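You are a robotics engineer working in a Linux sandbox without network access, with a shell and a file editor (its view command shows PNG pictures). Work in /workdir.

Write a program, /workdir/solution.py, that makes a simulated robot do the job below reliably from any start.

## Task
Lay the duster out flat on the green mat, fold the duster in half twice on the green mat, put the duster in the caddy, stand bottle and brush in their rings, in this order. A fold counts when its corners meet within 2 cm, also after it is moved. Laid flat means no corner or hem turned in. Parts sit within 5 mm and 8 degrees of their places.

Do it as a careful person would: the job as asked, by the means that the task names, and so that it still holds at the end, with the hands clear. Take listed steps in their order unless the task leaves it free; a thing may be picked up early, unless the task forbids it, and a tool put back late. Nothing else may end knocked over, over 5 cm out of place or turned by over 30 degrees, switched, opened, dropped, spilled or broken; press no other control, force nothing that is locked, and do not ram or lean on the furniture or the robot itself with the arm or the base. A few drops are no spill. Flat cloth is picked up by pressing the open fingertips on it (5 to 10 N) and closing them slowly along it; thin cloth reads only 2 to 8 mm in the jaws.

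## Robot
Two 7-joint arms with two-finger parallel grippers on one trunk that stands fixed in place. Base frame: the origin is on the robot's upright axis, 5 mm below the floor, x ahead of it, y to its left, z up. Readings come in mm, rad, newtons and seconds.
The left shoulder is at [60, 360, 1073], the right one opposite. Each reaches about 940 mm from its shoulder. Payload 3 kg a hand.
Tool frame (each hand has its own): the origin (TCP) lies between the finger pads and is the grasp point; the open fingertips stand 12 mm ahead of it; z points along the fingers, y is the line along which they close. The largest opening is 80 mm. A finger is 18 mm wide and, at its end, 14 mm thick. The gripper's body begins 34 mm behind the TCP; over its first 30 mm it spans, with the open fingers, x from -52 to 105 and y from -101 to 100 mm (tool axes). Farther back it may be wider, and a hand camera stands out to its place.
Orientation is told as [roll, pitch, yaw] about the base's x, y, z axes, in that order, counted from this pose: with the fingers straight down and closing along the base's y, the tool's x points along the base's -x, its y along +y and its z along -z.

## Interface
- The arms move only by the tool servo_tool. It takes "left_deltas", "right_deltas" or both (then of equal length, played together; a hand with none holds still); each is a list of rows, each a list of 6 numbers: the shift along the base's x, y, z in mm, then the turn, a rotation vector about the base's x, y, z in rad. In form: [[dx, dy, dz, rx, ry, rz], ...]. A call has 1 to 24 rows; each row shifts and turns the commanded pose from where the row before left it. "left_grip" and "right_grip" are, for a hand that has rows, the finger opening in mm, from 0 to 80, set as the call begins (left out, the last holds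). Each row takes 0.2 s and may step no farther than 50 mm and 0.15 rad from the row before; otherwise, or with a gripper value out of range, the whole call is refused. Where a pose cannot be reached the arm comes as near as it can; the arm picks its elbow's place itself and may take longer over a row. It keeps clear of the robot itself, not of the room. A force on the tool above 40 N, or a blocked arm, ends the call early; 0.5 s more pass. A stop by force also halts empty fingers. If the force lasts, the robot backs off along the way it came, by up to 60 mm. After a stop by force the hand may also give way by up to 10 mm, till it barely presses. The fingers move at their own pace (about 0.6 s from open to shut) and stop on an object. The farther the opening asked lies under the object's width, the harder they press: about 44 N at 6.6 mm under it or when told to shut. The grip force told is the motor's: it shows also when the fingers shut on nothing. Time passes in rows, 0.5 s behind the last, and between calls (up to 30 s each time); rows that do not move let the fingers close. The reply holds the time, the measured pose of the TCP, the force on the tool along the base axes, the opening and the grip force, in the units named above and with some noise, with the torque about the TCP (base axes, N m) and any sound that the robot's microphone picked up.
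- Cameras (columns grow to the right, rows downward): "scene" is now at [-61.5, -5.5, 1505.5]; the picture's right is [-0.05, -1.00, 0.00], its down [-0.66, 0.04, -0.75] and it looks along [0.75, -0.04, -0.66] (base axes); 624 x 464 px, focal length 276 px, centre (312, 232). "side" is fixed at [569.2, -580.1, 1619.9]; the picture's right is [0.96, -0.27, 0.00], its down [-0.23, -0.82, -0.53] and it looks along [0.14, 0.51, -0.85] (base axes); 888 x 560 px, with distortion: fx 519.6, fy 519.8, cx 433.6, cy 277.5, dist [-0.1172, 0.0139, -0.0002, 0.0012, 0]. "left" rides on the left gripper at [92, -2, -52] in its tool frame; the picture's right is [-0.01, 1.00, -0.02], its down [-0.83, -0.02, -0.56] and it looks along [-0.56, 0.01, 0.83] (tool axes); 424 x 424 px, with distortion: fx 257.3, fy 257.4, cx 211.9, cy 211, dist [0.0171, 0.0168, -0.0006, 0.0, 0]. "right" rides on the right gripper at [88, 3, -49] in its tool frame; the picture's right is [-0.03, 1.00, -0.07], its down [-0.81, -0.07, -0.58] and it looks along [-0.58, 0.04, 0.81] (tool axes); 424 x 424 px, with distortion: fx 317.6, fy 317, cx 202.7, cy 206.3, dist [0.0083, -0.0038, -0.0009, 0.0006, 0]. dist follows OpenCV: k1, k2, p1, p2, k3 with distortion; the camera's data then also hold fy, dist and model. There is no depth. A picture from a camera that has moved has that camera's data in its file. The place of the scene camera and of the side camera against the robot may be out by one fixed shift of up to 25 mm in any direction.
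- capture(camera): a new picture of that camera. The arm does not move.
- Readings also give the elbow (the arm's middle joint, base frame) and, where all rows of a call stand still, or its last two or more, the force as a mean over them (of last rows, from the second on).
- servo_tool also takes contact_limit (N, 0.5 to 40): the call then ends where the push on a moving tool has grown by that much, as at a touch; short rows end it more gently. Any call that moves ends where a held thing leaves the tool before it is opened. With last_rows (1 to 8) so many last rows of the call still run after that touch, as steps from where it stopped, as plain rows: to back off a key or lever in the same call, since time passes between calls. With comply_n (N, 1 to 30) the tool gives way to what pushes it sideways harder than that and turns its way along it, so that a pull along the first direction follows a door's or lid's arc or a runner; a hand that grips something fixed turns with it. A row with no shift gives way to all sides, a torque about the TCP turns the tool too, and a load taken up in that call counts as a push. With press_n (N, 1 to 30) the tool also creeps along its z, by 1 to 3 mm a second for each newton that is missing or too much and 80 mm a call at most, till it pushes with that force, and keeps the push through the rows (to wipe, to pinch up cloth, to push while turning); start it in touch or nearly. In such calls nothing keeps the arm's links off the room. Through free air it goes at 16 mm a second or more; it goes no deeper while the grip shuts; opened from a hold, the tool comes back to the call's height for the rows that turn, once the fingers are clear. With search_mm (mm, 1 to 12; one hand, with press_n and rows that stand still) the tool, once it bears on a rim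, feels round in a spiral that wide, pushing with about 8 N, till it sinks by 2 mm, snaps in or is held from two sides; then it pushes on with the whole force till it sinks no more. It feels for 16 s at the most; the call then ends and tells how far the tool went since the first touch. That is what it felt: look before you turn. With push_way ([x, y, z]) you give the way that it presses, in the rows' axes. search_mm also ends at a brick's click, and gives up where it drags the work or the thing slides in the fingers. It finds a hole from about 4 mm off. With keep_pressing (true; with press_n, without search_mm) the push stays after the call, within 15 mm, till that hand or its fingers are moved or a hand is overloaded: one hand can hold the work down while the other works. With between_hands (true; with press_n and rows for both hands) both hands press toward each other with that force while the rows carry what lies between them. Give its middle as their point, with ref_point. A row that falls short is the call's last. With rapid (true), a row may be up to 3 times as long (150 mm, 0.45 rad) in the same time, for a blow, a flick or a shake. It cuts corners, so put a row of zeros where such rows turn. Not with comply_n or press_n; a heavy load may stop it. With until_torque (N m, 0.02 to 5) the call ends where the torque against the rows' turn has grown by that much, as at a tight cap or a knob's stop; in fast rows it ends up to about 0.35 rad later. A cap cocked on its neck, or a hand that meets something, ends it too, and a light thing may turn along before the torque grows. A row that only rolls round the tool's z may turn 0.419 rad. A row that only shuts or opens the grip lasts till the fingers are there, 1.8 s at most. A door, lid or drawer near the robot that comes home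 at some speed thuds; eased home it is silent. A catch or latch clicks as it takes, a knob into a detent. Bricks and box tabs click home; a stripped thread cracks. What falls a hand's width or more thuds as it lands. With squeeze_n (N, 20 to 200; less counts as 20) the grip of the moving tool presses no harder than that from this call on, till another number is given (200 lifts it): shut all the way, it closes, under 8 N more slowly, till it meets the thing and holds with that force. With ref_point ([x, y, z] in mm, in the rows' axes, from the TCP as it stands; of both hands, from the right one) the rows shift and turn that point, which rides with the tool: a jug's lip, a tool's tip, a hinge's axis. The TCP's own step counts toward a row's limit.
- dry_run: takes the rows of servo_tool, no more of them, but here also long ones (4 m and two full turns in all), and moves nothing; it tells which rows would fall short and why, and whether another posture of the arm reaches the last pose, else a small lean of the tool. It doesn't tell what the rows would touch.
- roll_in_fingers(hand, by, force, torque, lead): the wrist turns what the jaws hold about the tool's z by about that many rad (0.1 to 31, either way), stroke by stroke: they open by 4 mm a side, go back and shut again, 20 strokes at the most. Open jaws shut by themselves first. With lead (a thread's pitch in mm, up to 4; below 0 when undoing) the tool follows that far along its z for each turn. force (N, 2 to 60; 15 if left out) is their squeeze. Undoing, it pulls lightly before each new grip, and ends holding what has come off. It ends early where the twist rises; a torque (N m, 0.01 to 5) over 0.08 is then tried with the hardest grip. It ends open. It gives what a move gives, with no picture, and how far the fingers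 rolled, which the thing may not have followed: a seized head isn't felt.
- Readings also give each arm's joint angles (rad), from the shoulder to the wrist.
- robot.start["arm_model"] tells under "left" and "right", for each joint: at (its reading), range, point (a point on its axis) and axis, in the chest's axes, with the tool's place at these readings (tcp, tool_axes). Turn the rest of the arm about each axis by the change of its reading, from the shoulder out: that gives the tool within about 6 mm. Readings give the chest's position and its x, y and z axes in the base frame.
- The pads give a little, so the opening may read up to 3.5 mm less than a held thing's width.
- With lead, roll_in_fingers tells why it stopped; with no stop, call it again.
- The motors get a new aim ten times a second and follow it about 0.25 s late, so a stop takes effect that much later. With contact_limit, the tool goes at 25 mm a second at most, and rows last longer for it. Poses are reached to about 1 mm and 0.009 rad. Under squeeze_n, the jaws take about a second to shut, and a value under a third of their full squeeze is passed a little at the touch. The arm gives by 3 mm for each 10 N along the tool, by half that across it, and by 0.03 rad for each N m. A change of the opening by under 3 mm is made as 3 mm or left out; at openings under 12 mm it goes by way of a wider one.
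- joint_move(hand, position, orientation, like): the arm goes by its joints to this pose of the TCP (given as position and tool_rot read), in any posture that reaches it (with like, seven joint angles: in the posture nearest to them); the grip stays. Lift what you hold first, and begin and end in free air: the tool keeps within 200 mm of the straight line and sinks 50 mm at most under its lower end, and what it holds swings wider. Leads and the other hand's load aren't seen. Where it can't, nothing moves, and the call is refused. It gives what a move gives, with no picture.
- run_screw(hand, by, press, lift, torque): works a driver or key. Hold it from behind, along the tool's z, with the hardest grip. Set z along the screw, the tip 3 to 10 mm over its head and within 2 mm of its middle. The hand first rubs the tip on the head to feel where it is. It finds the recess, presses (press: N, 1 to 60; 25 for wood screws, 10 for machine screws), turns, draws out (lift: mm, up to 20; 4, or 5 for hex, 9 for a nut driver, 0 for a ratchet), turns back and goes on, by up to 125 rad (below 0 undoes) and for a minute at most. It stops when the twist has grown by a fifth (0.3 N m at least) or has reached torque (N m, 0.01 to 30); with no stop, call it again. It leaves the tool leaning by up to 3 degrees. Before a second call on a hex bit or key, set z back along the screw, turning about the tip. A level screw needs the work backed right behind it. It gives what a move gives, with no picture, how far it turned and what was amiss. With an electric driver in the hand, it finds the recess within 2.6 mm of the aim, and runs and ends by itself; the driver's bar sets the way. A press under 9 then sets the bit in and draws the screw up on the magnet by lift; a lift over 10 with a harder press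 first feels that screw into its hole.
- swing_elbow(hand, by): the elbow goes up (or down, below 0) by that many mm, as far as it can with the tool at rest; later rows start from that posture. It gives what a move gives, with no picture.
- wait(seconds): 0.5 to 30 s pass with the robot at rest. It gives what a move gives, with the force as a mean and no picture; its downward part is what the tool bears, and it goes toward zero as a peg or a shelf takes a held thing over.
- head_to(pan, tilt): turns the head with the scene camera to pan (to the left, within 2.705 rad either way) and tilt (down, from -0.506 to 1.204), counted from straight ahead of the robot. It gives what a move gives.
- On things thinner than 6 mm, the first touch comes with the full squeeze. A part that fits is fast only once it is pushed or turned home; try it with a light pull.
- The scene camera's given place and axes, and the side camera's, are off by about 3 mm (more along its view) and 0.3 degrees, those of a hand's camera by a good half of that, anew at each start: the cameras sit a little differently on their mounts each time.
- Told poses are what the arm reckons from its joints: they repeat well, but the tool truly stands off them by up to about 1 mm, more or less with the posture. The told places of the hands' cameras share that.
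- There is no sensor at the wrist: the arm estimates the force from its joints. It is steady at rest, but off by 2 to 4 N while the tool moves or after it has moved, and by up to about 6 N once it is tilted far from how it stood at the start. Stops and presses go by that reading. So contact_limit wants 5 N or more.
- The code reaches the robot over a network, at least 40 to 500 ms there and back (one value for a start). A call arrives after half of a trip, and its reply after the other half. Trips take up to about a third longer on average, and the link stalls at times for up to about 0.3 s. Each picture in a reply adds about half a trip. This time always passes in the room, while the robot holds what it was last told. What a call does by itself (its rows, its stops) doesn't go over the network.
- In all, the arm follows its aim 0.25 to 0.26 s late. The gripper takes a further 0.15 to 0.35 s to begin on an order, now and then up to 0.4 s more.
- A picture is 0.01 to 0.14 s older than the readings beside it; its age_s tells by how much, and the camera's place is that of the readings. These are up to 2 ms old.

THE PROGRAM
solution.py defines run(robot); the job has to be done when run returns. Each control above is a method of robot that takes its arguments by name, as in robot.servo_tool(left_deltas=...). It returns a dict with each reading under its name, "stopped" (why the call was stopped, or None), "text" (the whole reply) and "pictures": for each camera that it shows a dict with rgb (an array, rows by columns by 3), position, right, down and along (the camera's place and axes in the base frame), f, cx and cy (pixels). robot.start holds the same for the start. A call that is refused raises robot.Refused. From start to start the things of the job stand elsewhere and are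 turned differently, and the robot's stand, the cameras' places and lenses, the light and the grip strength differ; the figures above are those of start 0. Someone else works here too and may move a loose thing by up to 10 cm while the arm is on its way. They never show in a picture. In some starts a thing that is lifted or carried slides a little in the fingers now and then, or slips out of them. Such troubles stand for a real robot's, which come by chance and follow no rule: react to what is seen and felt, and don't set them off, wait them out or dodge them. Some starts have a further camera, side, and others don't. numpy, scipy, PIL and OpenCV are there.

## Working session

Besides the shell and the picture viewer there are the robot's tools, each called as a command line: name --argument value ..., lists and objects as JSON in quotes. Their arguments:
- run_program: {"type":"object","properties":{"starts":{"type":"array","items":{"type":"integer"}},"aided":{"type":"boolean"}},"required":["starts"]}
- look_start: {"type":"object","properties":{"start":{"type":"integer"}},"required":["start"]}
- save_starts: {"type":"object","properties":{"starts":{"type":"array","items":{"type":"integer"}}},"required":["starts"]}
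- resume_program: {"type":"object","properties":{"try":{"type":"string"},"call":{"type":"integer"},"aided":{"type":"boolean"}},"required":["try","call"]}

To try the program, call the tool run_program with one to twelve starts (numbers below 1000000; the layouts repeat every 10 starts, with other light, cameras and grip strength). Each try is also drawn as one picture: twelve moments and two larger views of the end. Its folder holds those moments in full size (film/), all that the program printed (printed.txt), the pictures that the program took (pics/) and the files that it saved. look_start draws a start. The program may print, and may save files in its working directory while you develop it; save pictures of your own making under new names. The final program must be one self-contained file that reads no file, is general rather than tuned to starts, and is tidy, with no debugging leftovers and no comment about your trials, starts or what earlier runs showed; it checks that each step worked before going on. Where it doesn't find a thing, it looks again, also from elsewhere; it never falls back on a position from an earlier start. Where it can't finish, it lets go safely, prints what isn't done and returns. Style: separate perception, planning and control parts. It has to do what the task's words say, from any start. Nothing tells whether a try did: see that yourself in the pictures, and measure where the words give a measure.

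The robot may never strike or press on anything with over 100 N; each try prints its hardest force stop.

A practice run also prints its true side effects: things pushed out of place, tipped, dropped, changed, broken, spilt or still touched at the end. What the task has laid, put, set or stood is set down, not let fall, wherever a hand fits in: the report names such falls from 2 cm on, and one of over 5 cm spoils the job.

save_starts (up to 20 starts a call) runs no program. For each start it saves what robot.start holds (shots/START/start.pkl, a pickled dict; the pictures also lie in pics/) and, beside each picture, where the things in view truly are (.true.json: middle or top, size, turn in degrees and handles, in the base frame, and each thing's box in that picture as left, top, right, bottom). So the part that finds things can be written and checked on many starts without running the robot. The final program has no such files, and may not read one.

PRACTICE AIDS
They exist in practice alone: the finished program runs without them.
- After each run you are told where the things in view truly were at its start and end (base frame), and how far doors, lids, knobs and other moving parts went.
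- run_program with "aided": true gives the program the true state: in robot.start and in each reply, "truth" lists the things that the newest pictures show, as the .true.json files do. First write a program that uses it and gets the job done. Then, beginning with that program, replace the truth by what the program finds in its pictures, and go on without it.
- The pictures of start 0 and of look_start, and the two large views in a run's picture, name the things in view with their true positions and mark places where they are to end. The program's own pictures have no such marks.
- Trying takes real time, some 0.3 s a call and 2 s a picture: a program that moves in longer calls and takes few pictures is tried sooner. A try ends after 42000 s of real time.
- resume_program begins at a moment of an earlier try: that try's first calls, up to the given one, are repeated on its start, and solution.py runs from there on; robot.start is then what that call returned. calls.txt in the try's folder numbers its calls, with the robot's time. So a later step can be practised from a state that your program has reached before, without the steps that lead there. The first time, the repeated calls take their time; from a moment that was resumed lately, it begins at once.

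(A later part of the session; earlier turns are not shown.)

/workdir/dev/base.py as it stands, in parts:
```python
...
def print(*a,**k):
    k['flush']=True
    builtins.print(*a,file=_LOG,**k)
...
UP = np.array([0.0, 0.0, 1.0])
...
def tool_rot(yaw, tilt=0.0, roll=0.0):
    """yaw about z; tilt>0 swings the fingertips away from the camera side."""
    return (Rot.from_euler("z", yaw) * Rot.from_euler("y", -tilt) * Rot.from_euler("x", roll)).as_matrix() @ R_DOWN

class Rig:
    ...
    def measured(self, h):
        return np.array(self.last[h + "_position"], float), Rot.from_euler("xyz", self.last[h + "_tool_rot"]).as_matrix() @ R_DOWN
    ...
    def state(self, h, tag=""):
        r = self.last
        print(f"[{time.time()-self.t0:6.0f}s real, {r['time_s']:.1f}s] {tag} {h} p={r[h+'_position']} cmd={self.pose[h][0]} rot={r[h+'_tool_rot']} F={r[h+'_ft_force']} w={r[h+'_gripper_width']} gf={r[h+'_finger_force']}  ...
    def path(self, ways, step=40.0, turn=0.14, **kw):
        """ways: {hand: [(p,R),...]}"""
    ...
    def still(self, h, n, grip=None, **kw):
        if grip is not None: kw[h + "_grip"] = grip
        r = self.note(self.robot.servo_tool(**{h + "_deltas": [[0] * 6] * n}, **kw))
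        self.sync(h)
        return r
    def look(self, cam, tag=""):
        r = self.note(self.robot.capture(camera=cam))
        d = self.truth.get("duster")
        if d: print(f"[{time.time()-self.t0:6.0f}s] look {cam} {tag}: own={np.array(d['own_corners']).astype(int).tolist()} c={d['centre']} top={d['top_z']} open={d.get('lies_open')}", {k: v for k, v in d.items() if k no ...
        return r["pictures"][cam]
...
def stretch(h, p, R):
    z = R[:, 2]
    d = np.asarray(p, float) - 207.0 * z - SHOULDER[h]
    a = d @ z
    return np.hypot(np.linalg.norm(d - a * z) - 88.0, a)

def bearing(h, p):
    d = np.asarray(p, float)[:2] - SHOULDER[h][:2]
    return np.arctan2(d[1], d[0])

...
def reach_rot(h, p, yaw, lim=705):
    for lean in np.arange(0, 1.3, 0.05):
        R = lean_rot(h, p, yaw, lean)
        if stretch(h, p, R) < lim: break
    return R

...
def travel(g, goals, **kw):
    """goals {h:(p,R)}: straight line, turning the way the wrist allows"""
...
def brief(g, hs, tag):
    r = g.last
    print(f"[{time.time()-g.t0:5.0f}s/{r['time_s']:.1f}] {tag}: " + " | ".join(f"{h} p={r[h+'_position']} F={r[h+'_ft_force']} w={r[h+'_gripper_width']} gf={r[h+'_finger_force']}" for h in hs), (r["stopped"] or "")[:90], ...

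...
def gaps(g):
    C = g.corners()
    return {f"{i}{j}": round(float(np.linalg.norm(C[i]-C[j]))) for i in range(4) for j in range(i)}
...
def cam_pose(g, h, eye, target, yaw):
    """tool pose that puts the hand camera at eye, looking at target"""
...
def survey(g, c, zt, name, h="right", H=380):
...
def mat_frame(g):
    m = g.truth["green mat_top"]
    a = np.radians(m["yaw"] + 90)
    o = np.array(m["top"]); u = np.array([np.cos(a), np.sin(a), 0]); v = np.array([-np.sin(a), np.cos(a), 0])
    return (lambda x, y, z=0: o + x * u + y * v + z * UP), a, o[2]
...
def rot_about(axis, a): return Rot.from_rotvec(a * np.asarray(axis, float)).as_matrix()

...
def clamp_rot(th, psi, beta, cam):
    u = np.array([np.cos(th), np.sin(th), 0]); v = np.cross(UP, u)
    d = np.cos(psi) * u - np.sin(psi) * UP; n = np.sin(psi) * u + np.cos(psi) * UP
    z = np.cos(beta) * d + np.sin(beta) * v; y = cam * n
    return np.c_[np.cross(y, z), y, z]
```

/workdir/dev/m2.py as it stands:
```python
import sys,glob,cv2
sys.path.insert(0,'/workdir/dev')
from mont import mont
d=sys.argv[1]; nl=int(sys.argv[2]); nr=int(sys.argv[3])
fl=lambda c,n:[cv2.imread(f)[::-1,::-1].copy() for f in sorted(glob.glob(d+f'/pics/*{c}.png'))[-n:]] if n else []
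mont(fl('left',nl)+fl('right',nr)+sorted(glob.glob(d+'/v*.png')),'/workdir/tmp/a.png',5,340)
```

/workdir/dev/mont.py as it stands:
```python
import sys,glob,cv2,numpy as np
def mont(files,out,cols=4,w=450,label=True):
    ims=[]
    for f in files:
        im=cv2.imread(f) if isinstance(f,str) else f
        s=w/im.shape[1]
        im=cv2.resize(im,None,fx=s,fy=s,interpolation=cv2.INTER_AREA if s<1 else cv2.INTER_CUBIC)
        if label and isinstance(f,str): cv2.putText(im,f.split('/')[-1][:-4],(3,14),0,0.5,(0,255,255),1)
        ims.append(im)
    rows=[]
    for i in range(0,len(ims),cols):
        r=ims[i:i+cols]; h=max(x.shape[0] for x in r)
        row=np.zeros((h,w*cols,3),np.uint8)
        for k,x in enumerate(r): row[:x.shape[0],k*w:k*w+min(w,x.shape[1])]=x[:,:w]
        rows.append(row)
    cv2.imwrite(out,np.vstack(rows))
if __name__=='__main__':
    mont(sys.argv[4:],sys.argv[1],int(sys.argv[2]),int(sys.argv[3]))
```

resume_program --try "007_start18" --call 45 --aided true

```text
start 18: the program ran to its end; ended at 103 s after 10 calls; force stops 0; side effects: none; picture: runs/018_start18/film.png
truly, at the start (base frame, mm): duster middle [813.0, -329.0, 762.0], its own corners [[803.0, -354.0, 745.0], [920.0, -368.0, 745.0], [783.0, -219.0, 746.0], [662.0, -387.0, 747.0]], 35% lying open; green mat top [752.0, -72.0, 742.0], turned -85.0 degrees; caddy top [723.0, 235.0, 746.0], turned -83.0 degrees; caddy middle [763.0, 240.0, 762.0], turned -83.0 degrees; shelf cleaner bottle middle [771.0, 434.0, 813.0], turned -61.0 degrees; round shelf brush middle [642.0, 387.0, 790.0], turned -78.0 degrees
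truly, at the end (base frame, mm): duster middle [669.0, -139.0, 747.0], its own corners [[825.0, -52.0, 745.0], [526.0, -85.0, 727.0], [519.0, -67.0, 731.0], [820.0, -57.0, 759.0]], 48% lying open; green mat top [752.0, -72.0, 742.0], turned -85.0 degrees; caddy top [723.0, 235.0, 746.0], turned -83.0 degrees; caddy middle [763.0, 240.0, 762.0], turned -83.0 degrees; shelf cleaner bottle middle [771.0, 434.0, 813.0], turned -61.0 degrees; round shelf brush middle [642.0, 387.0, 790.0], turned -78.0 degrees
```

```bash
cd /workdir; cut -c1-220 runs/018_start18/log.txt; tail -1 runs/018_start18/calls.txt; python dev/mont.py tmp/a.png 2 480 runs/007_start18/v*fold1.png runs/018_start18/v*.png
```

```text
[     0s] look scene : own=[[771, -253, 745], [717, 51, 745], [736, 58, 747], [765, -250, 760]] c=[674.0, -104.0, 749.0] top=763.0 open=0.49 {}
[    8s/93.0] pressed: right p=[674.3, -103.6, 762.6] F=[-0.7, 1.4, 5.4] w=79.6 gf=0.0 
[    23s] look right : own=[[825, -52, 745], [526, -85, 727], [519, -67, 731], [820, -57, 759]] c=[669.0, -139.0, 747.0] top=759.0 open=0.48 {}
[    25s] look right turned: own=[[825, -52, 745], [526, -85, 727], [519, -67, 731], [820, -57, 759]] c=[669.0, -139.0, 747.0] top=759.0 open=0.48 {}
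55 102.4 s capture
```

View /workdir/tmp/a.png

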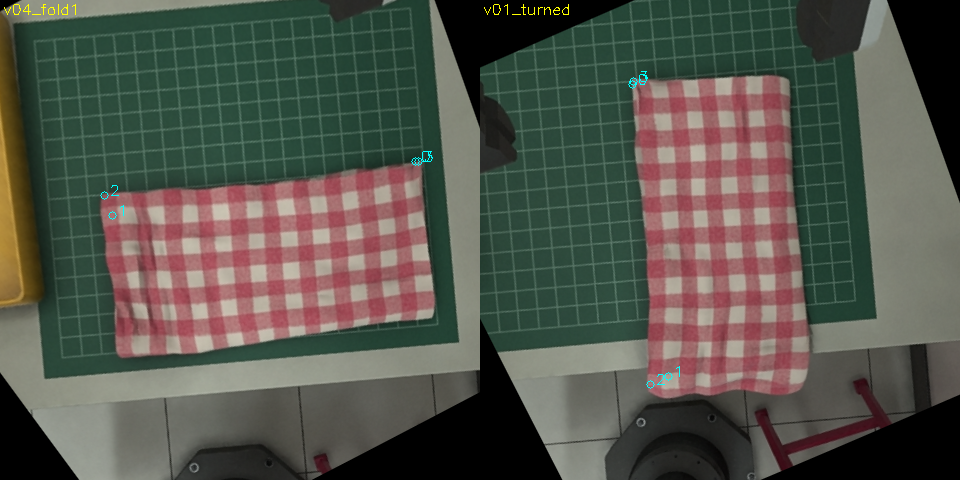

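```bash
cd /workdir/dev; cat > e12.py <<'EOF'
def run(robot):
    g = Rig(robot)
    g.look("scene")
    M, a, zt = mat_frame(g)
    th = 0.05; u = rot_about(UP, th) @ [1, 0, 0]; v = np.cross(UP, u)
    E = np.array([559.5, -146.5, zt]) + 10 * v
    h = "right"; obs = "left"; beta = -0.3; cam = -1
    travel(g, {obs: cam_pose(g, obs, E + 60 * u + 270 * v + 170 * UP, E + 80 * u + 50 * UP, -1.5)})
    def go(*pts, **kw): g.path({h: [(E + x * u + z * UP, clamp_rot(th, ps, beta, cam)) for x, z, ps in pts]}, **kw)
    travel(g, {h: (E - 40 * u + 150 * UP, clamp_rot(th, 1.57, beta, cam))}, right_grip=80)
    ps = 0.55; gx, gz = -20 * np.cos(ps) + 6 * np.sin(ps), 20 * np.sin(ps) + 6 * np.cos(ps)
    go((-90, 80, 0.9), (-90, gz, ps)); go((gx, gz, ps), step=15); g.state(h); g.look(obs)
    g.still(h, 2, grip=0); brief(g, [h], "shut"); g.look(obs)
    go((-70, 70, 0.8), (-40, 110, 1.1), step=20); g.look(obs)
    go((20, 135, 1.4), (90, 115, 1.7), step=20); g.look(obs)
    go((135, 75, 1.8), (150, 45, 1.8), step=12); g.state(h); g.look(obs); g.look(h)
    g.still(h, 2, grip=80); g.look(obs)
    go((170, 100, 1.7), step=15); g.look(obs)
    survey(g, E + 100 * u, zt, "fold2", H=300); print(gaps(g))
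EOF
cat base.py e12.py > ../solution.py
```

```text
(no output)
```

resume_program --try "018_start18" --call 55 --aided true

```text
start 18: the program ran to its end; ended at 132 s after 23 calls; force stops 0; side effects: none; picture: runs/019_start18/film.png
truly, at the start (base frame, mm): duster middle [813.0, -329.0, 762.0], its own corners [[803.0, -354.0, 745.0], [920.0, -368.0, 745.0], [783.0, -219.0, 746.0], [662.0, -387.0, 747.0]], 35% lying open; green mat top [752.0, -72.0, 742.0], turned -85.0 degrees; caddy top [723.0, 235.0, 746.0], turned -83.0 degrees; caddy middle [763.0, 240.0, 762.0], turned -83.0 degrees; shelf cleaner bottle middle [771.0, 434.0, 813.0], turned -61.0 degrees; round shelf brush middle [642.0, 387.0, 790.0], turned -78.0 degrees
truly, at the end (base frame, mm): duster middle [681.0, -135.0, 755.0], its own corners [[755.0, -50.0, 745.0], [739.0, -75.0, 773.0], [760.0, -63.0, 766.0], [751.0, -55.0, 754.0]], 26% lying open; green mat top [752.0, -72.0, 742.0], turned -85.0 degrees; caddy top [723.0, 235.0, 746.0], turned -83.0 degrees; caddy middle [763.0, 240.0, 762.0], turned -83.0 degrees; shelf cleaner bottle middle [771.0, 434.0, 813.0], turned -61.0 degrees; round shelf brush middle [642.0, 387.0, 790.0], turned -78.0 degrees
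```

```bash
cd /workdir; cut -c1-220 runs/019_start18/log.txt; tail -1 runs/019_start18/calls.txt; python dev/m2.py runs/019_start18 7 2
```

```text
[     0s] look scene : own=[[825, -52, 745], [526, -85, 727], [519, -67, 731], [820, -57, 759]] c=[669.0, -139.0, 747.0] top=759.0 open=0.48 {}
[     1s] look left : own=[[825, -52, 745], [526, -85, 727], [519, -67, 731], [820, -57, 759]] c=[669.0, -139.0, 747.0] top=759.0 open=0.48 {}
[     7s real, 113.5s]  right p=[544.8, -137.5, 757.2] cmd=[ 545.1 -137.2  757.6] rot=[-1.042, 0.157, 1.363] F=[1.6, -0.2, -1.2] w=79.6 gf=0.1 q=[0.538, 0.607, 0.068, 2.288, -2.108, 0.939, 1.121] stop=None pics=[]
[     7s] look left : own=[[825, -52, 745], [526, -86, 727], [519, -67, 731], [820, -57, 759]] c=[669.0, -139.0, 747.0] top=759.0 open=0.48 {}
[   14s/116.3] shut: right p=[537.6, -138.1, 753.4] F=[-13.3, -2.3, -2.1] w=8.4 gf=24.1 
[    15s] look left : own=[[818, -52, 745], [519, -98, 729], [505, -80, 734], [814, -56, 759]] c=[663.0, -139.0, 748.0] top=765.0 open=0.48 {}
   short right [ 519.1 -138.5  852. ] [ 527.5 -138.6  855.7] ["right joints allow a turn about the tool's z of: [1.92, -3.665]"]
[    24s] look left : own=[[755, -51, 745], [496, -101, 847], [487, -82, 856], [751, -56, 760]] c=[614.0, -138.0, 779.0] top=874.0 open=0.41 {}
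[    34s] look left : own=[[755, -51, 745], [619, -91, 862], [624, -70, 879], [751, -56, 760]] c=[654.0, -136.0, 780.0] top=882.0 open=0.27 {}
[    46s real, 124.0s]  right p=[708.4, -128.7, 786.0] cmd=[ 708.8 -129.   787. ] rot=[0.236, 0.293, 1.688] F=[0.7, -0.8, -1.6] w=6.8 gf=19.6 q=[0.236, 1.023, 0.241, 1.206, -0.431, 1.283, -1.058] stop=None pics=[]
[    47s] look left : own=[[755, -51, 745], [682, -86, 795], [694, -66, 814], [751, -56, 760]] c=[675.0, -135.0, 760.0] top=815.0 open=0.25 {}
[    49s] look right : own=[[755, -51, 745], [682, -86, 795], [694, -66, 814], [751, -56, 760]] c=[675.0, -136.0, 760.0] top=815.0 open=0.25 {}
[    56s] look left : own=[[755, -51, 745], [738, -76, 775], [756, -63, 774], [751, -55, 757]] c=[680.0, -135.0, 755.0] top=783.0 open=0.25 {}
[    59s] look left : own=[[755, -50, 745], [739, -75, 773], [760, -63, 766], [751, -55, 754]] c=[681.0, -135.0, 755.0] top=774.0 open=0.26 {}
[    60s] look right : own=[[755, -50, 745], [739, -75, 773], [760, -63, 766], [751, -55, 754]] c=[681.0, -135.0, 755.0] top=774.0 open=0.26 {}
[    62s] look right fold2: own=[[755, -50, 745], [739, -75, 773], [760, -63, 766], [751, -55, 754]] c=[681.0, -135.0, 755.0] top=774.0 open=0.26 {}
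{'10': 41, '20': 25, '21': 25, '30': 11, '31': 30, '32': 17}
78 131.7 s capture
```

View /workdir/tmp/a.png

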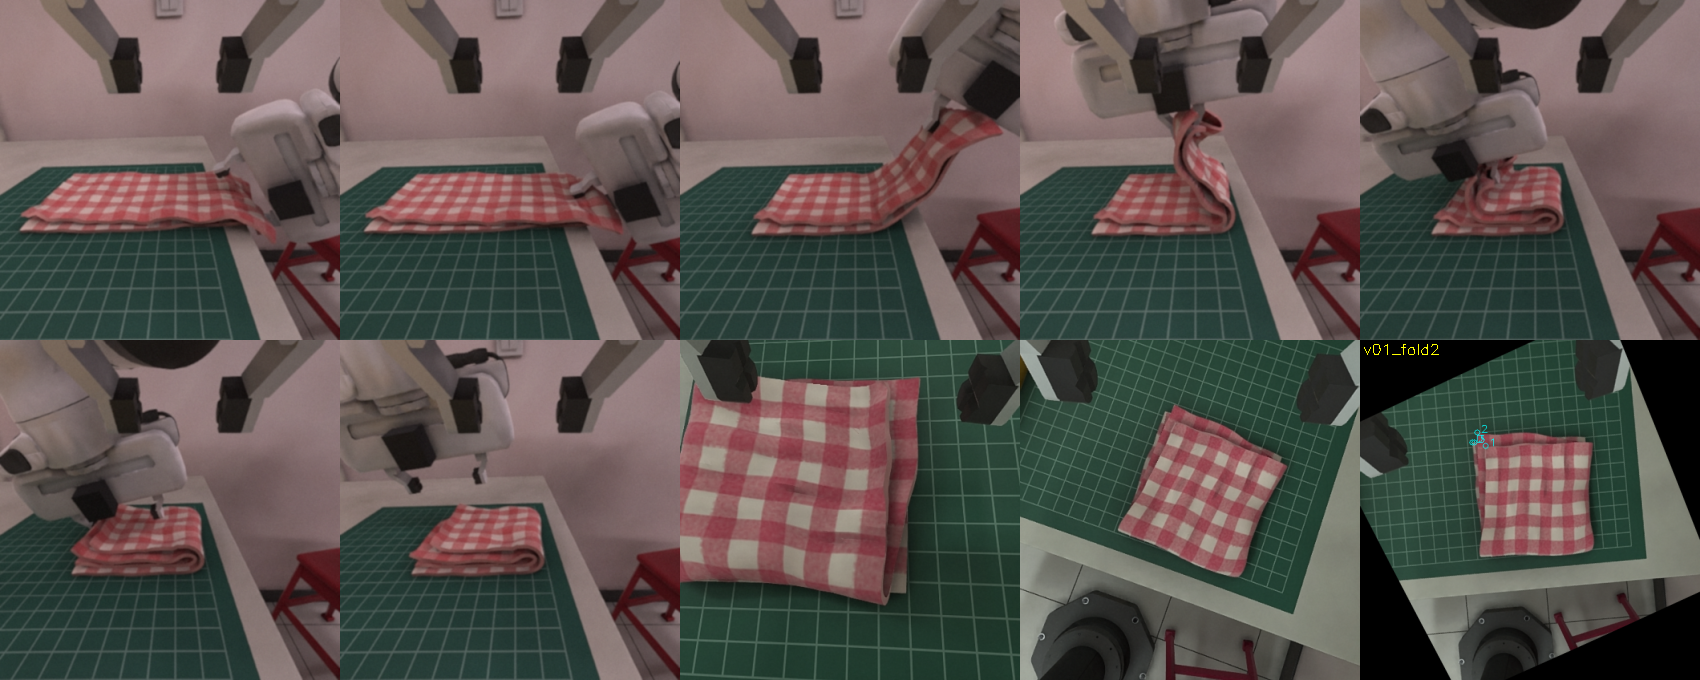

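```bash
cd /workdir; ls runs/003_start4/v* runs/006_start6/v*; grep -h DRAG runs/007_start*/log.txt | tr '\n' ' '; python dev/mont.py tmp/a.png 4 440 runs/007_start{0,1,2,5,6,7,8,9}/v01*.png  runs/007_start{0,1,2,5,6,7,8,9}/v02*.png
```

```text
runs/003_start4/v01_heap.png
runs/003_start4/v02_dragged.png
runs/003_start4/v03_laid.png
runs/006_start6/v01_heap.png
runs/006_start6/v02_dragged.png
DRAG 2 -20 DRAG 2 -20 DRAG 2 -90 DRAG 3 -90 DRAG 2 -90 DRAG 2 -90 DRAG 3 -20 DRAG 2 -20 DRAG 3 -90 DRAG 2 -20 DRAG 2 -20 DRAG 3 -90 [ WARN:0@0.110] global loadsave.cpp:275 findDecoder imread_('runs/007_start9/v02*.png'): can't open/read file: check file path/integrity
Traceback (most recent call last):
  File "/workdir/dev/mont.py", line 18, in <module>
    mont(sys.argv[4:],sys.argv[1],int(sys.argv[2]),int(sys.argv[3]))
    ~~~~^^^^^^^^^^^^^^^^^^^^^^^^^^^^^^^^^^^^^^^^^^^^^^^^^^^^^^^^^^^^
  File "/workdir/dev/mont.py", line 6, in mont
    s=w/im.shape[1]
        ^^^^^^^^
AttributeError: 'NoneType' object has no attribute 'shape'
```

View /workdir/tmp/a.png

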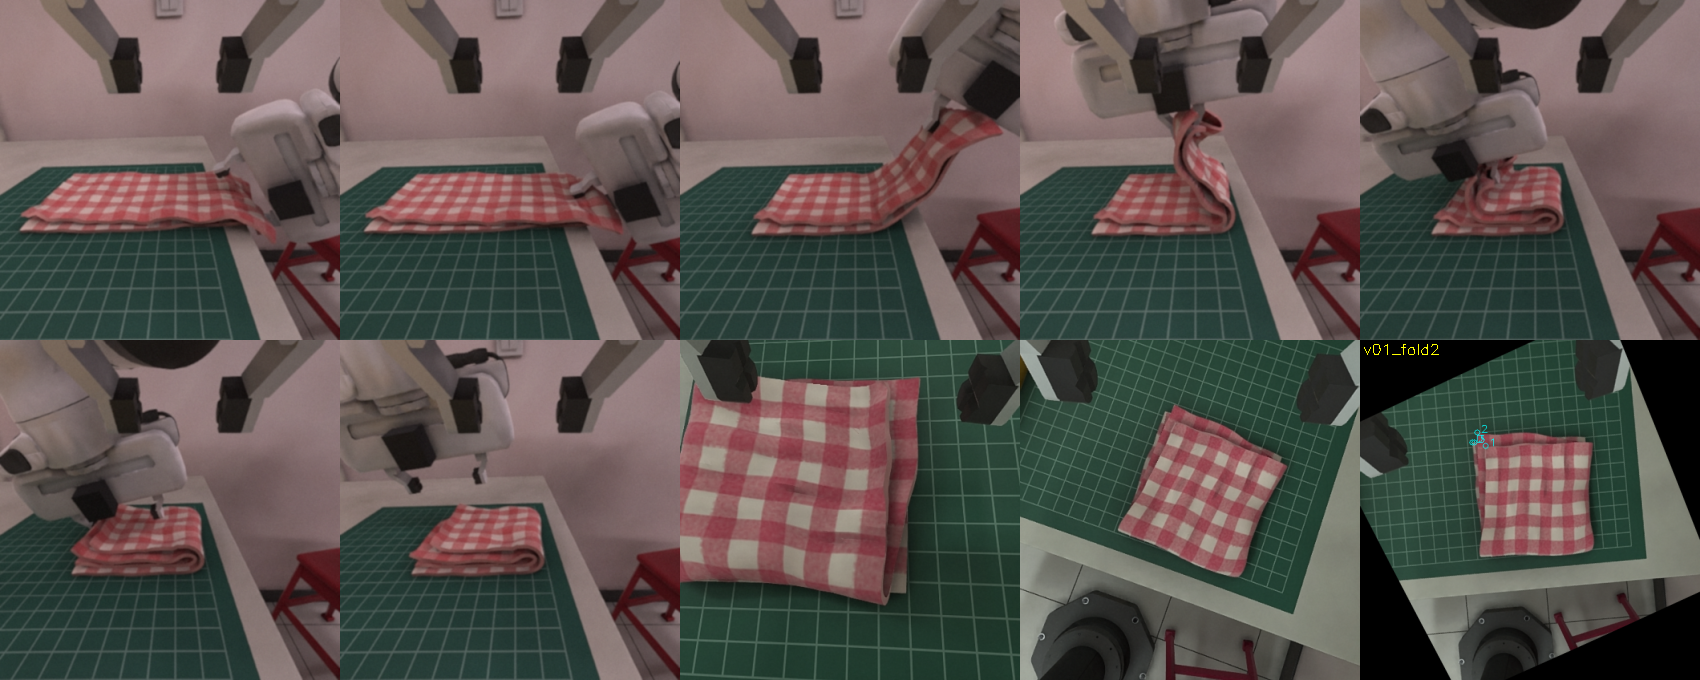

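```bash
cd /workdir; python dev/mont.py tmp/a.png 4 420 runs/007_start{0,1,2,5,6,7,8,9}/v01*.png runs/003_start4/v01*.png runs/007_start{0,1,2,5,6,7,8}/v02*.png
```

```text
(no output)
```

View /workdir/tmp/a.png

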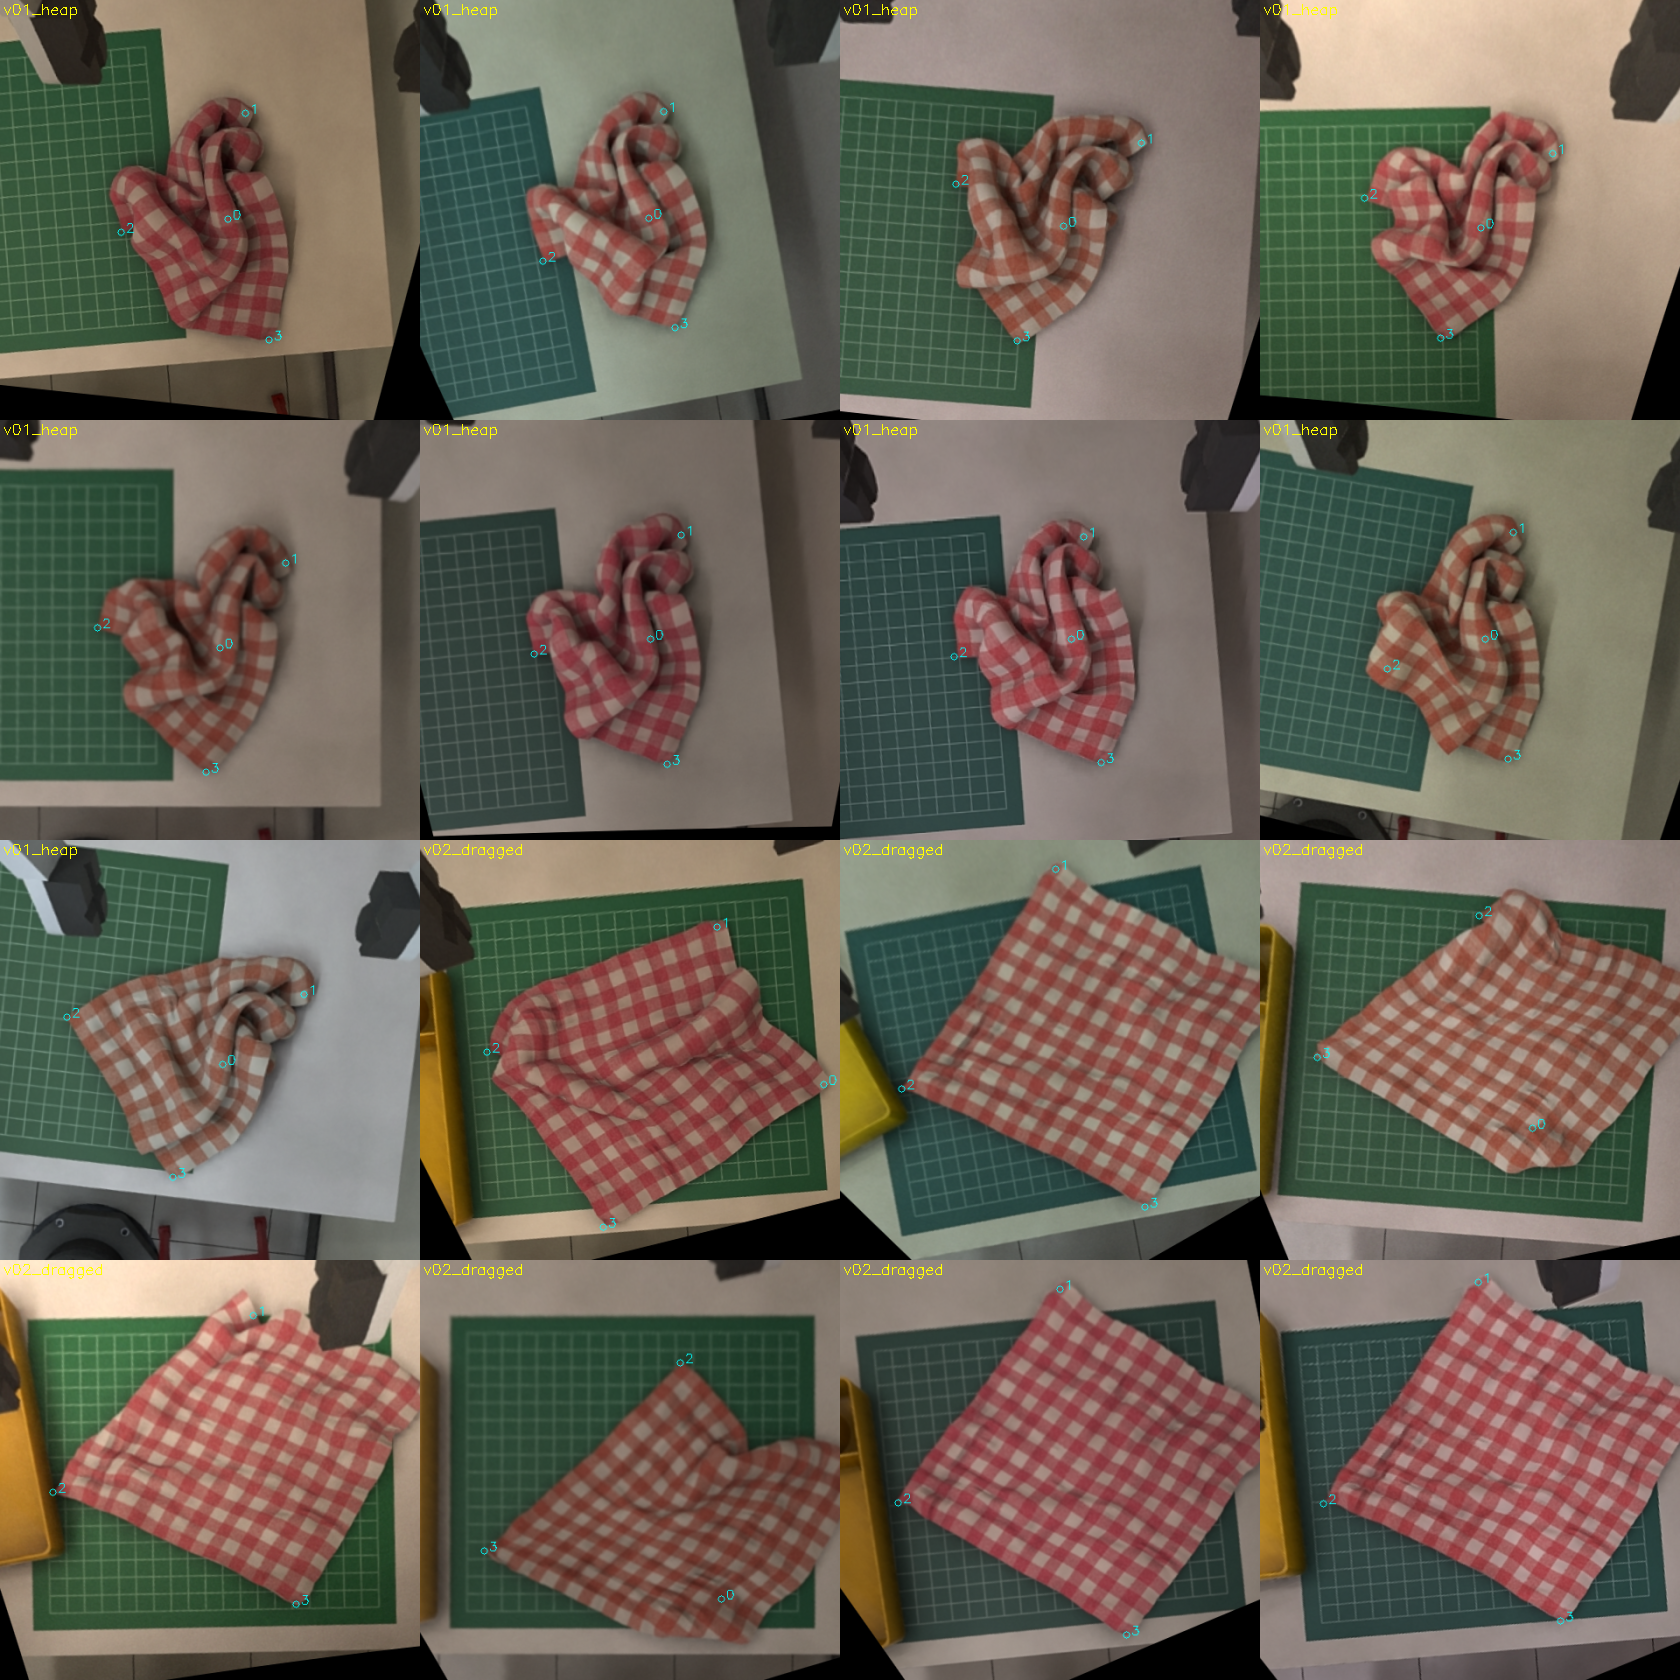

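```bash
cd /workdir/dev; cat > e13.py <<'EOF'
def view(g, h, c, H, back0=0, dy=0):
    c = np.asarray(c, float); b = bearing(h, c)
    for back in range(back0, 500, 10):
        p, R = cam_pose(g, h, c + [-back * np.cos(b), -back * np.sin(b), H], c, b)
        p = p + [0, dy, 0]
        if stretch(h, p, R) < 700: break
    travel(g, {h: (p, R)}, **{h + "_grip": 80})
    return g.look(h), g.measured(h)
def run(robot):
    g = Rig(robot); D = {}
    travel(g, {"left": ([380, 400, 1100], tool_rot(0)), "right": ([380, -380, 1100], tool_rot(0))})
    D["scene"] = g.look("scene"), None
    M, a, zt = mat_frame(g)
    D["mat"] = view(g, "right", M(-30, 0), 450)
    D["mat2"] = view(g, "right", M(-30, 0), 450, dy=-200)
    travel(g, {"right": ([380, -380, 1100], tool_rot(0))})
    cd = np.array(g.truth["caddy"]["centre"])
    D["caddy"] = view(g, "left", cd, 330)
    D["things"] = view(g, "left", cd + [0, 200, 0], 400)
    for n, k in (("bottle", "shelf cleaner bottle"), ("brush", "round shelf brush")):
        c = np.array(g.truth[k]["centre"]); c[2] = zt + 200
        travel(g, {"left": (c, reach_rot("left", c, bearing("left", c)))})
        D[n] = g.look("left"), g.measured("left")
    D["truth"] = g.truth
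    pickle.dump(D, open("data.pkl", "wb"))
EOF
cat base.py e13.py > ../solution.py
```

```text
(no output)
```

run_program --starts '[30,31,32,33,34,35,36,37,38,39,10,13]' --aided true

```text
start 30: the program ran to its end; ended at 28 s after 17 calls; force stops 0; side effects: none; picture: runs/020_start30/film.png
truly, at the start (base frame, mm): duster middle [757.0, -393.0, 763.0], its own corners [[747.0, -414.0, 747.0], [868.0, -434.0, 748.0], [732.0, -291.0, 749.0], [609.0, -460.0, 749.0]], 36% lying open; green mat top [772.0, -140.0, 745.0], turned -85.0 degrees; caddy top [666.0, 158.0, 749.0], turned -84.0 degrees; caddy middle [706.0, 162.0, 765.0], turned -84.0 degrees; shelf cleaner bottle middle [794.0, 369.0, 816.0], turned -98.0 degrees; round shelf brush middle [667.0, 312.0, 793.0], turned -75.0 degrees
truly, at the end (base frame, mm): duster middle [757.0, -393.0, 763.0], its own corners [[747.0, -414.0, 747.0], [868.0, -434.0, 748.0], [732.0, -291.0, 749.0], [609.0, -460.0, 749.0]], 36% lying open; green mat top [772.0, -140.0, 745.0], turned -85.0 degrees; caddy top [666.0, 158.0, 749.0], turned -84.0 degrees; caddy middle [706.0, 162.0, 765.0], turned -84.0 degrees; shelf cleaner bottle middle [794.0, 369.0, 816.0], turned -98.0 degrees; round shelf brush middle [667.0, 312.0, 793.0], turned -75.0 degrees
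truly, parts that move: ceiling light switch turns from -7 (shut) to 7 (open) degrees: 7 at the start, 7 to 7 on the way, 7 at the end; shelf light switch turns from -7 (shut) to 7 (open) degrees: 7 at the start, 7 to 7 on the way, 7 at the end

start 31: the program ran to its end; ended at 25 s after 17 calls; force stops 0; side effects: none; picture: runs/020_start31/film.png
truly, at the start (base frame, mm): duster middle [824.0, -272.0, 763.0], its own corners [[815.0, -294.0, 745.0], [937.0, -311.0, 745.0], [765.0, -173.0, 747.0], [689.0, -323.0, 748.0]], 32% lying open; green mat top [754.0, 8.0, 742.0], turned -80.0 degrees; caddy top [721.0, 304.0, 746.0], turned -60.0 degrees; caddy middle [756.0, 324.0, 762.0], turned -60.0 degrees; shelf cleaner bottle middle [732.0, 487.0, 813.0], turned -61.0 degrees; round shelf brush middle [619.0, 444.0, 790.0], turned -88.0 degrees
truly, at the end (base frame, mm): duster middle [824.0, -272.0, 763.0], its own corners [[815.0, -294.0, 745.0], [937.0, -311.0, 745.0], [765.0, -173.0, 747.0], [689.0, -323.0, 748.0]], 32% lying open; green mat top [754.0, 8.0, 742.0], turned -80.0 degrees; caddy top [721.0, 304.0, 746.0], turned -60.0 degrees; caddy middle [756.0, 324.0, 762.0], turned -60.0 degrees; shelf cleaner bottle middle [732.0, 487.0, 813.0], turned -61.0 degrees; round shelf brush middle [619.0, 444.0, 790.0], turned -88.0 degrees; shelf light switch middle [741.0, -610.0, 1145.0], turned to 7.0 degrees (shut -7.0, open 7.0)
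truly, parts that move: shelf light switch turns from -7 (shut) to 7 (open) degrees: 7 at the start, 7 to 7 on the way, 7 at the end; ceiling light switch turns from -7 (shut) to 7 (open) degrees: 7 at the start, 7 to 7 on the way, 7 at the end

start 32: the program ran to its end; ended at 19 s after 17 calls; force stops 0; side effects: none; picture: runs/020_start32/film.png
truly, at the start (base frame, mm): duster middle [795.0, -375.0, 764.0], its own corners [[777.0, -391.0, 747.0], [872.0, -480.0, 748.0], [825.0, -267.0, 749.0], [646.0, -338.0, 750.0]], 34% lying open; green mat top [766.0, -156.0, 745.0], turned -94.0 degrees; caddy top [714.0, 167.0, 749.0], turned -95.0 degrees; caddy middle [754.0, 163.0, 765.0], turned -95.0 degrees; shelf cleaner bottle middle [860.0, 314.0, 816.0], turned -81.0 degrees; round shelf brush middle [728.0, 339.0, 793.0], turned -88.0 degrees
truly, at the end (base frame, mm): duster middle [795.0, -375.0, 764.0], its own corners [[777.0, -391.0, 747.0], [872.0, -480.0, 748.0], [825.0, -267.0, 749.0], [646.0, -338.0, 750.0]], 34% lying open; green mat top [766.0, -156.0, 745.0], turned -94.0 degrees; caddy top [714.0, 167.0, 749.0], turned -95.0 degrees; caddy middle [754.0, 163.0, 765.0], turned -95.0 degrees; shelf cleaner bottle middle [860.0, 314.0, 816.0], turned -81.0 degrees; round shelf brush middle [728.0, 339.0, 793.0], turned -88.0 degrees

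start 33: the program ran to its end; ended at 21 s after 17 calls; force stops 0; side effects: none; picture: runs/020_start33/film.png
truly, at the start (base frame, mm): duster middle [597.0, -685.0, 766.0], its own corners [[579.0, -695.0, 751.0], [664.0, -781.0, 749.0], [639.0, -544.0, 752.0], [443.0, -654.0, 751.0]], 34% lying open; green mat top [666.0, -400.0, 747.0], turned -98.0 degrees; caddy top [678.0, -126.0, 751.0], turned -76.0 degrees; caddy middle [716.0, -116.0, 767.0], turned -76.0 degrees; shelf cleaner bottle middle [786.0, 93.0, 818.0], turned -71.0 degrees; round shelf brush middle [681.0, 102.0, 795.0], turned -79.0 degrees
truly, at the end (base frame, mm): duster middle [597.0, -685.0, 766.0], its own corners [[579.0, -695.0, 751.0], [664.0, -781.0, 749.0], [639.0, -544.0, 752.0], [443.0, -654.0, 751.0]], 34% lying open; green mat top [666.0, -400.0, 747.0], turned -98.0 degrees; caddy top [678.0, -126.0, 751.0], turned -76.0 degrees; caddy middle [716.0, -116.0, 767.0], turned -76.0 degrees; shelf cleaner bottle middle [786.0, 93.0, 818.0], turned -71.0 degrees; round shelf brush middle [681.0, 102.0, 795.0], turned -79.0 degrees
truly, parts that move: ceiling light switch turns from -7 (shut) to 7 (open) degrees: 7 at the start, 7 to 7 on the way, 7 at the end; shelf light switch turns from -7 (shut) to 7 (open) degrees: 7 at the start, 7 to 7 on the way, 7 at the end

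start 34: the program ran to its end; ended at 19 s after 17 calls; force stops 0; side effects: none; picture: runs/020_start34/film.png
truly, at the start (base frame, mm): duster middle [687.0, -403.0, 756.0], its own corners [[671.0, -418.0, 742.0], [751.0, -511.0, 742.0], [724.0, -240.0, 744.0], [542.0, -360.0, 743.0]], 42% lying open; green mat top [748.0, -194.0, 739.0], turned -96.0 degrees; caddy top [718.0, 86.0, 743.0], turned -72.0 degrees; caddy middle [756.0, 99.0, 759.0], turned -72.0 degrees; shelf cleaner bottle middle [854.0, 301.0, 810.0], turned -112.0 degrees; round shelf brush middle [746.0, 310.0, 787.0], turned -135.0 degrees
truly, at the end (base frame, mm): duster middle [687.0, -403.0, 756.0], its own corners [[671.0, -418.0, 742.0], [751.0, -511.0, 742.0], [724.0, -240.0, 744.0], [542.0, -360.0, 743.0]], 42% lying open; green mat top [748.0, -194.0, 739.0], turned -96.0 degrees; caddy top [718.0, 86.0, 743.0], turned -72.0 degrees; caddy middle [756.0, 99.0, 759.0], turned -72.0 degrees; shelf cleaner bottle middle [854.0, 301.0, 810.0], turned -112.0 degrees; round shelf brush middle [746.0, 310.0, 787.0], turned -135.0 degrees

start 35: the program ran to its end; ended at 28 s after 17 calls; force stops 0; side effects: none; picture: runs/020_start35/film.png
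truly, at the start (base frame, mm): duster middle [831.0, -393.0, 756.0], its own corners [[811.0, -406.0, 739.0], [896.0, -488.0, 739.0], [844.0, -273.0, 741.0], [685.0, -360.0, 741.0]], 33% lying open; green mat top [770.0, -208.0, 736.0], turned -89.0 degrees; caddy top [757.0, 81.0, 740.0], turned -79.0 degrees; caddy middle [796.0, 88.0, 756.0], turned -79.0 degrees; shelf cleaner bottle middle [813.0, 277.0, 807.0], turned -110.0 degrees; round shelf brush middle [689.0, 265.0, 784.0], turned -75.0 degrees
truly, at the end (base frame, mm): duster middle [831.0, -393.0, 756.0], its own corners [[811.0, -406.0, 739.0], [896.0, -488.0, 739.0], [844.0, -273.0, 741.0], [685.0, -360.0, 741.0]], 33% lying open; green mat top [770.0, -208.0, 736.0], turned -89.0 degrees; caddy top [757.0, 81.0, 740.0], turned -79.0 degrees; caddy middle [796.0, 88.0, 756.0], turned -79.0 degrees; shelf cleaner bottle middle [813.0, 277.0, 807.0], turned -110.0 degrees; round shelf brush middle [689.0, 265.0, 784.0], turned -75.0 degrees
truly, parts that move: ceiling light switch turns from -7 (shut) to 7 (open) degrees: 7 at the start, 7 to 7 on the way, 7 at the end; shelf light switch turns from -7 (shut) to 7 (open) degrees: 7 at the start, 7 to 7 on the way, 7 at the end

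start 36: the program ran to its end; ended at 22 s after 17 calls; force stops 0; side effects: none; picture: runs/020_start36/film.png
truly, at the start (base frame, mm): duster middle [766.0, -407.0, 751.0], its own corners [[746.0, -419.0, 734.0], [843.0, -494.0, 734.0], [769.0, -278.0, 735.0], [605.0, -402.0, 736.0]], 34% lying open; green mat top [775.0, -153.0, 731.0], turned -90.0 degrees; caddy top [710.0, 172.0, 735.0], turned -90.0 degrees; caddy middle [750.0, 172.0, 751.0], turned -90.0 degrees; shelf cleaner bottle middle [845.0, 347.0, 802.0], turned -115.0 degrees; round shelf brush middle [703.0, 339.0, 779.0], turned -67.0 degrees
truly, at the end (base frame, mm): duster middle [766.0, -407.0, 751.0], its own corners [[746.0, -419.0, 734.0], [843.0, -494.0, 734.0], [769.0, -278.0, 735.0], [605.0, -402.0, 736.0]], 34% lying open; green mat top [775.0, -153.0, 731.0], turned -90.0 degrees; caddy top [710.0, 172.0, 735.0], turned -90.0 degrees; caddy middle [750.0, 172.0, 751.0], turned -90.0 degrees; shelf cleaner bottle middle [845.0, 347.0, 802.0], turned -115.0 degrees; round shelf brush middle [703.0, 339.0, 779.0], turned -67.0 degrees

start 37: the program ran to its end; ended at 24 s after 17 calls; force stops 0; side effects: none; picture: runs/020_start37/film.png
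truly, at the start (base frame, mm): duster middle [817.0, -388.0, 759.0], its own corners [[807.0, -412.0, 742.0], [927.0, -447.0, 742.0], [790.0, -278.0, 744.0], [664.0, -430.0, 744.0]], 35% lying open; green mat top [762.0, -110.0, 740.0], turned -84.0 degrees; caddy top [655.0, 175.0, 743.0], turned -81.0 degrees; caddy middle [694.0, 181.0, 759.0], turned -81.0 degrees; shelf cleaner bottle middle [783.0, 353.0, 810.0], turned -99.0 degrees; round shelf brush middle [634.0, 378.0, 787.0], turned -112.0 degrees
truly, at the end (base frame, mm): duster middle [817.0, -388.0, 759.0], its own corners [[807.0, -412.0, 742.0], [927.0, -447.0, 742.0], [790.0, -278.0, 744.0], [664.0, -430.0, 744.0]], 35% lying open; green mat top [762.0, -110.0, 740.0], turned -84.0 degrees; caddy top [655.0, 175.0, 743.0], turned -81.0 degrees; caddy middle [694.0, 181.0, 759.0], turned -81.0 degrees; shelf cleaner bottle middle [783.0, 353.0, 810.0], turned -99.0 degrees; round shelf brush middle [634.0, 378.0, 787.0], turned -112.0 degrees
truly, parts that move: ceiling light switch turns from -7 (shut) to 7 (open) degrees: 7 at the start, 7 to 7 on the way, 7 at the end; shelf light switch turns from -7 (shut) to 7 (open) degrees: 7 at the start, 7 to 7 on the way, 7 at the end

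start 38: the program ran to its end; ended at 31 s after 17 calls; force stops 0; side effects: none; picture: runs/020_start38/film.png
truly, at the start (base frame, mm): duster middle [813.0, -329.0, 762.0], its own corners [[803.0, -354.0, 745.0], [920.0, -368.0, 745.0], [783.0, -219.0, 746.0], [662.0, -387.0, 747.0]], 35% lying open; green mat top [752.0, -72.0, 742.0], turned -85.0 degrees; caddy top [723.0, 235.0, 746.0], turned -83.0 degrees; caddy middle [763.0, 240.0, 762.0], turned -83.0 degrees; shelf cleaner bottle middle [771.0, 434.0, 813.0], turned -61.0 degrees; round shelf brush middle [642.0, 387.0, 790.0], turned -78.0 degrees
truly, at the end (base frame, mm): duster middle [813.0, -329.0, 762.0], its own corners [[803.0, -354.0, 745.0], [920.0, -368.0, 745.0], [783.0, -219.0, 746.0], [662.0, -387.0, 747.0]], 35% lying open; green mat top [752.0, -72.0, 742.0], turned -85.0 degrees; caddy top [723.0, 235.0, 746.0], turned -83.0 degrees; caddy middle [763.0, 240.0, 762.0], turned -83.0 degrees; shelf cleaner bottle middle [771.0, 434.0, 813.0], turned -61.0 degrees; round shelf brush middle [642.0, 387.0, 790.0], turned -78.0 degrees; shelf light switch middle [682.0, -686.0, 1145.0], turned to 7.0 degrees (shut -7.0, open 7.0)
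truly, parts that move: shelf light switch turns from -7 (shut) to 7 (open) degrees: 7 at the start, 7 to 7 on the way, 7 at the end; ceiling light switch turns from -7 (shut) to 7 (open) degrees: 7 at the start, 7 to 7 on the way, 7 at the end

start 39: the program ran to its end; ended at 22 s after 17 calls; force stops 0; side effects: none; picture: runs/020_start39/film.png
truly, at the start (base frame, mm): duster middle [689.0, -484.0, 767.0], its own corners [[679.0, -502.0, 752.0], [801.0, -534.0, 752.0], [644.0, -389.0, 752.0], [542.0, -527.0, 754.0]], 34% lying open; green mat top [719.0, -251.0, 749.0], turned -100.0 degrees; caddy top [740.0, 66.0, 753.0], turned -107.0 degrees; caddy middle [778.0, 54.0, 769.0], turned -107.0 degrees; shelf cleaner bottle middle [866.0, 224.0, 820.0], turned -104.0 degrees; round shelf brush middle [769.0, 231.0, 797.0], turned -86.0 degrees
truly, at the end (base frame, mm): duster middle [689.0, -484.0, 767.0], its own corners [[679.0, -502.0, 752.0], [801.0, -534.0, 752.0], [644.0, -389.0, 752.0], [542.0, -527.0, 754.0]], 34% lying open; green mat top [719.0, -251.0, 749.0], turned -100.0 degrees; caddy top [740.0, 66.0, 753.0], turned -107.0 degrees; caddy middle [778.0, 54.0, 769.0], turned -107.0 degrees; shelf cleaner bottle middle [866.0, 224.0, 820.0], turned -104.0 degrees; round shelf brush middle [769.0, 231.0, 797.0], turned -86.0 degrees
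truly, parts that move: ceiling light switch turns from -7 (shut) to 7 (open) degrees: 7 at the start, 7 to 7 on the way, 7 at the end; shelf light switch turns from -7 (shut) to 7 (open) degrees: 7 at the start, 7 to 7 on the way, 7 at the end

start 10: the program ran to its end; ended at 21 s after 17 calls; force stops 0; side effects: none; picture: runs/020_start10/film.png
truly, at the start (base frame, mm): duster middle [757.0, -393.0, 763.0], its own corners [[747.0, -414.0, 747.0], [868.0, -434.0, 748.0], [732.0, -291.0, 749.0], [609.0, -460.0, 749.0]], 36% lying open; green mat top [772.0, -140.0, 745.0], turned -85.0 degrees; caddy top [666.0, 158.0, 749.0], turned -84.0 degrees; caddy middle [706.0, 162.0, 765.0], turned -84.0 degrees; shelf cleaner bottle middle [794.0, 369.0, 816.0], turned -98.0 degrees; round shelf brush middle [667.0, 312.0, 793.0], turned -75.0 degrees
truly, at the end (base frame, mm): duster middle [757.0, -393.0, 763.0], its own corners [[747.0, -414.0, 747.0], [868.0, -434.0, 748.0], [732.0, -291.0, 749.0], [609.0, -460.0, 749.0]], 36% lying open; green mat top [772.0, -140.0, 745.0], turned -85.0 degrees; caddy top [666.0, 158.0, 749.0], turned -84.0 degrees; caddy middle [706.0, 162.0, 765.0], turned -84.0 degrees; shelf cleaner bottle middle [794.0, 369.0, 816.0], turned -98.0 degrees; round shelf brush middle [667.0, 312.0, 793.0], turned -75.0 degrees
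truly, parts that move: ceiling light switch turns from -7 (shut) to 7 (open) degrees: 7 at the start, 7 to 7 on the way, 7 at the end; shelf light switch turns from -7 (shut) to 7 (open) degrees: 7 at the start, 7 to 7 on the way, 7 at the end

start 13: the program ran to its end; ended at 18 s after 17 calls; force stops 0; side effects: none; picture: runs/020_start13/film.png
truly, at the start (base frame, mm): duster middle [597.0, -685.0, 766.0], its own corners [[579.0, -695.0, 751.0], [664.0, -781.0, 749.0], [639.0, -544.0, 752.0], [443.0, -654.0, 751.0]], 34% lying open; green mat top [666.0, -400.0, 747.0], turned -98.0 degrees; caddy top [678.0, -126.0, 751.0], turned -76.0 degrees; caddy middle [716.0, -116.0, 767.0], turned -76.0 degrees; shelf cleaner bottle middle [786.0, 93.0, 818.0], turned -71.0 degrees; round shelf brush middle [681.0, 102.0, 795.0], turned -79.0 degrees
truly, at the end (base frame, mm): duster middle [597.0, -685.0, 766.0], its own corners [[579.0, -695.0, 751.0], [664.0, -781.0, 749.0], [639.0, -544.0, 752.0], [443.0, -654.0, 751.0]], 34% lying open; green mat top [666.0, -400.0, 747.0], turned -98.0 degrees; caddy top [678.0, -126.0, 751.0], turned -76.0 degrees; caddy middle [716.0, -116.0, 767.0], turned -76.0 degrees; shelf cleaner bottle middle [786.0, 93.0, 818.0], turned -71.0 degrees; round shelf brush middle [681.0, 102.0, 795.0], turned -79.0 degrees
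truly, parts that move: ceiling light switch turns from -7 (shut) to 7 (open) degrees: 7 at the start, 7 to 7 on the way, 7 at the end; shelf light switch turns from -7 (shut) to 7 (open) degrees: 7 at the start, 7 to 7 on the way, 7 at the end
```

```bash
cd /workdir; cat > dev/show.py <<'EOF'
import sys,pickle,cv2
sys.path.insert(0,'/workdir/dev')
from mont import mont
ims=[]
for s in sys.argv[2].split(','):
    D=pickle.load(open(f'/workdir/runs/020_start{s}/data.pkl','rb'))
    for k in sys.argv[1].split(','):
        im=D[k][0]['rgb'][...,::-1]
        ims.append((im if k=='scene' else im[::-1,::-1]).copy())
mont(ims,'/workdir/tmp/a.png',int(sys.argv[3]),int(sys.argv[4]))
EOF
python dev/show.py scene,mat,caddy,things,bottle,brush 31,33,35,39 6 320
```

```text
(no output)
```

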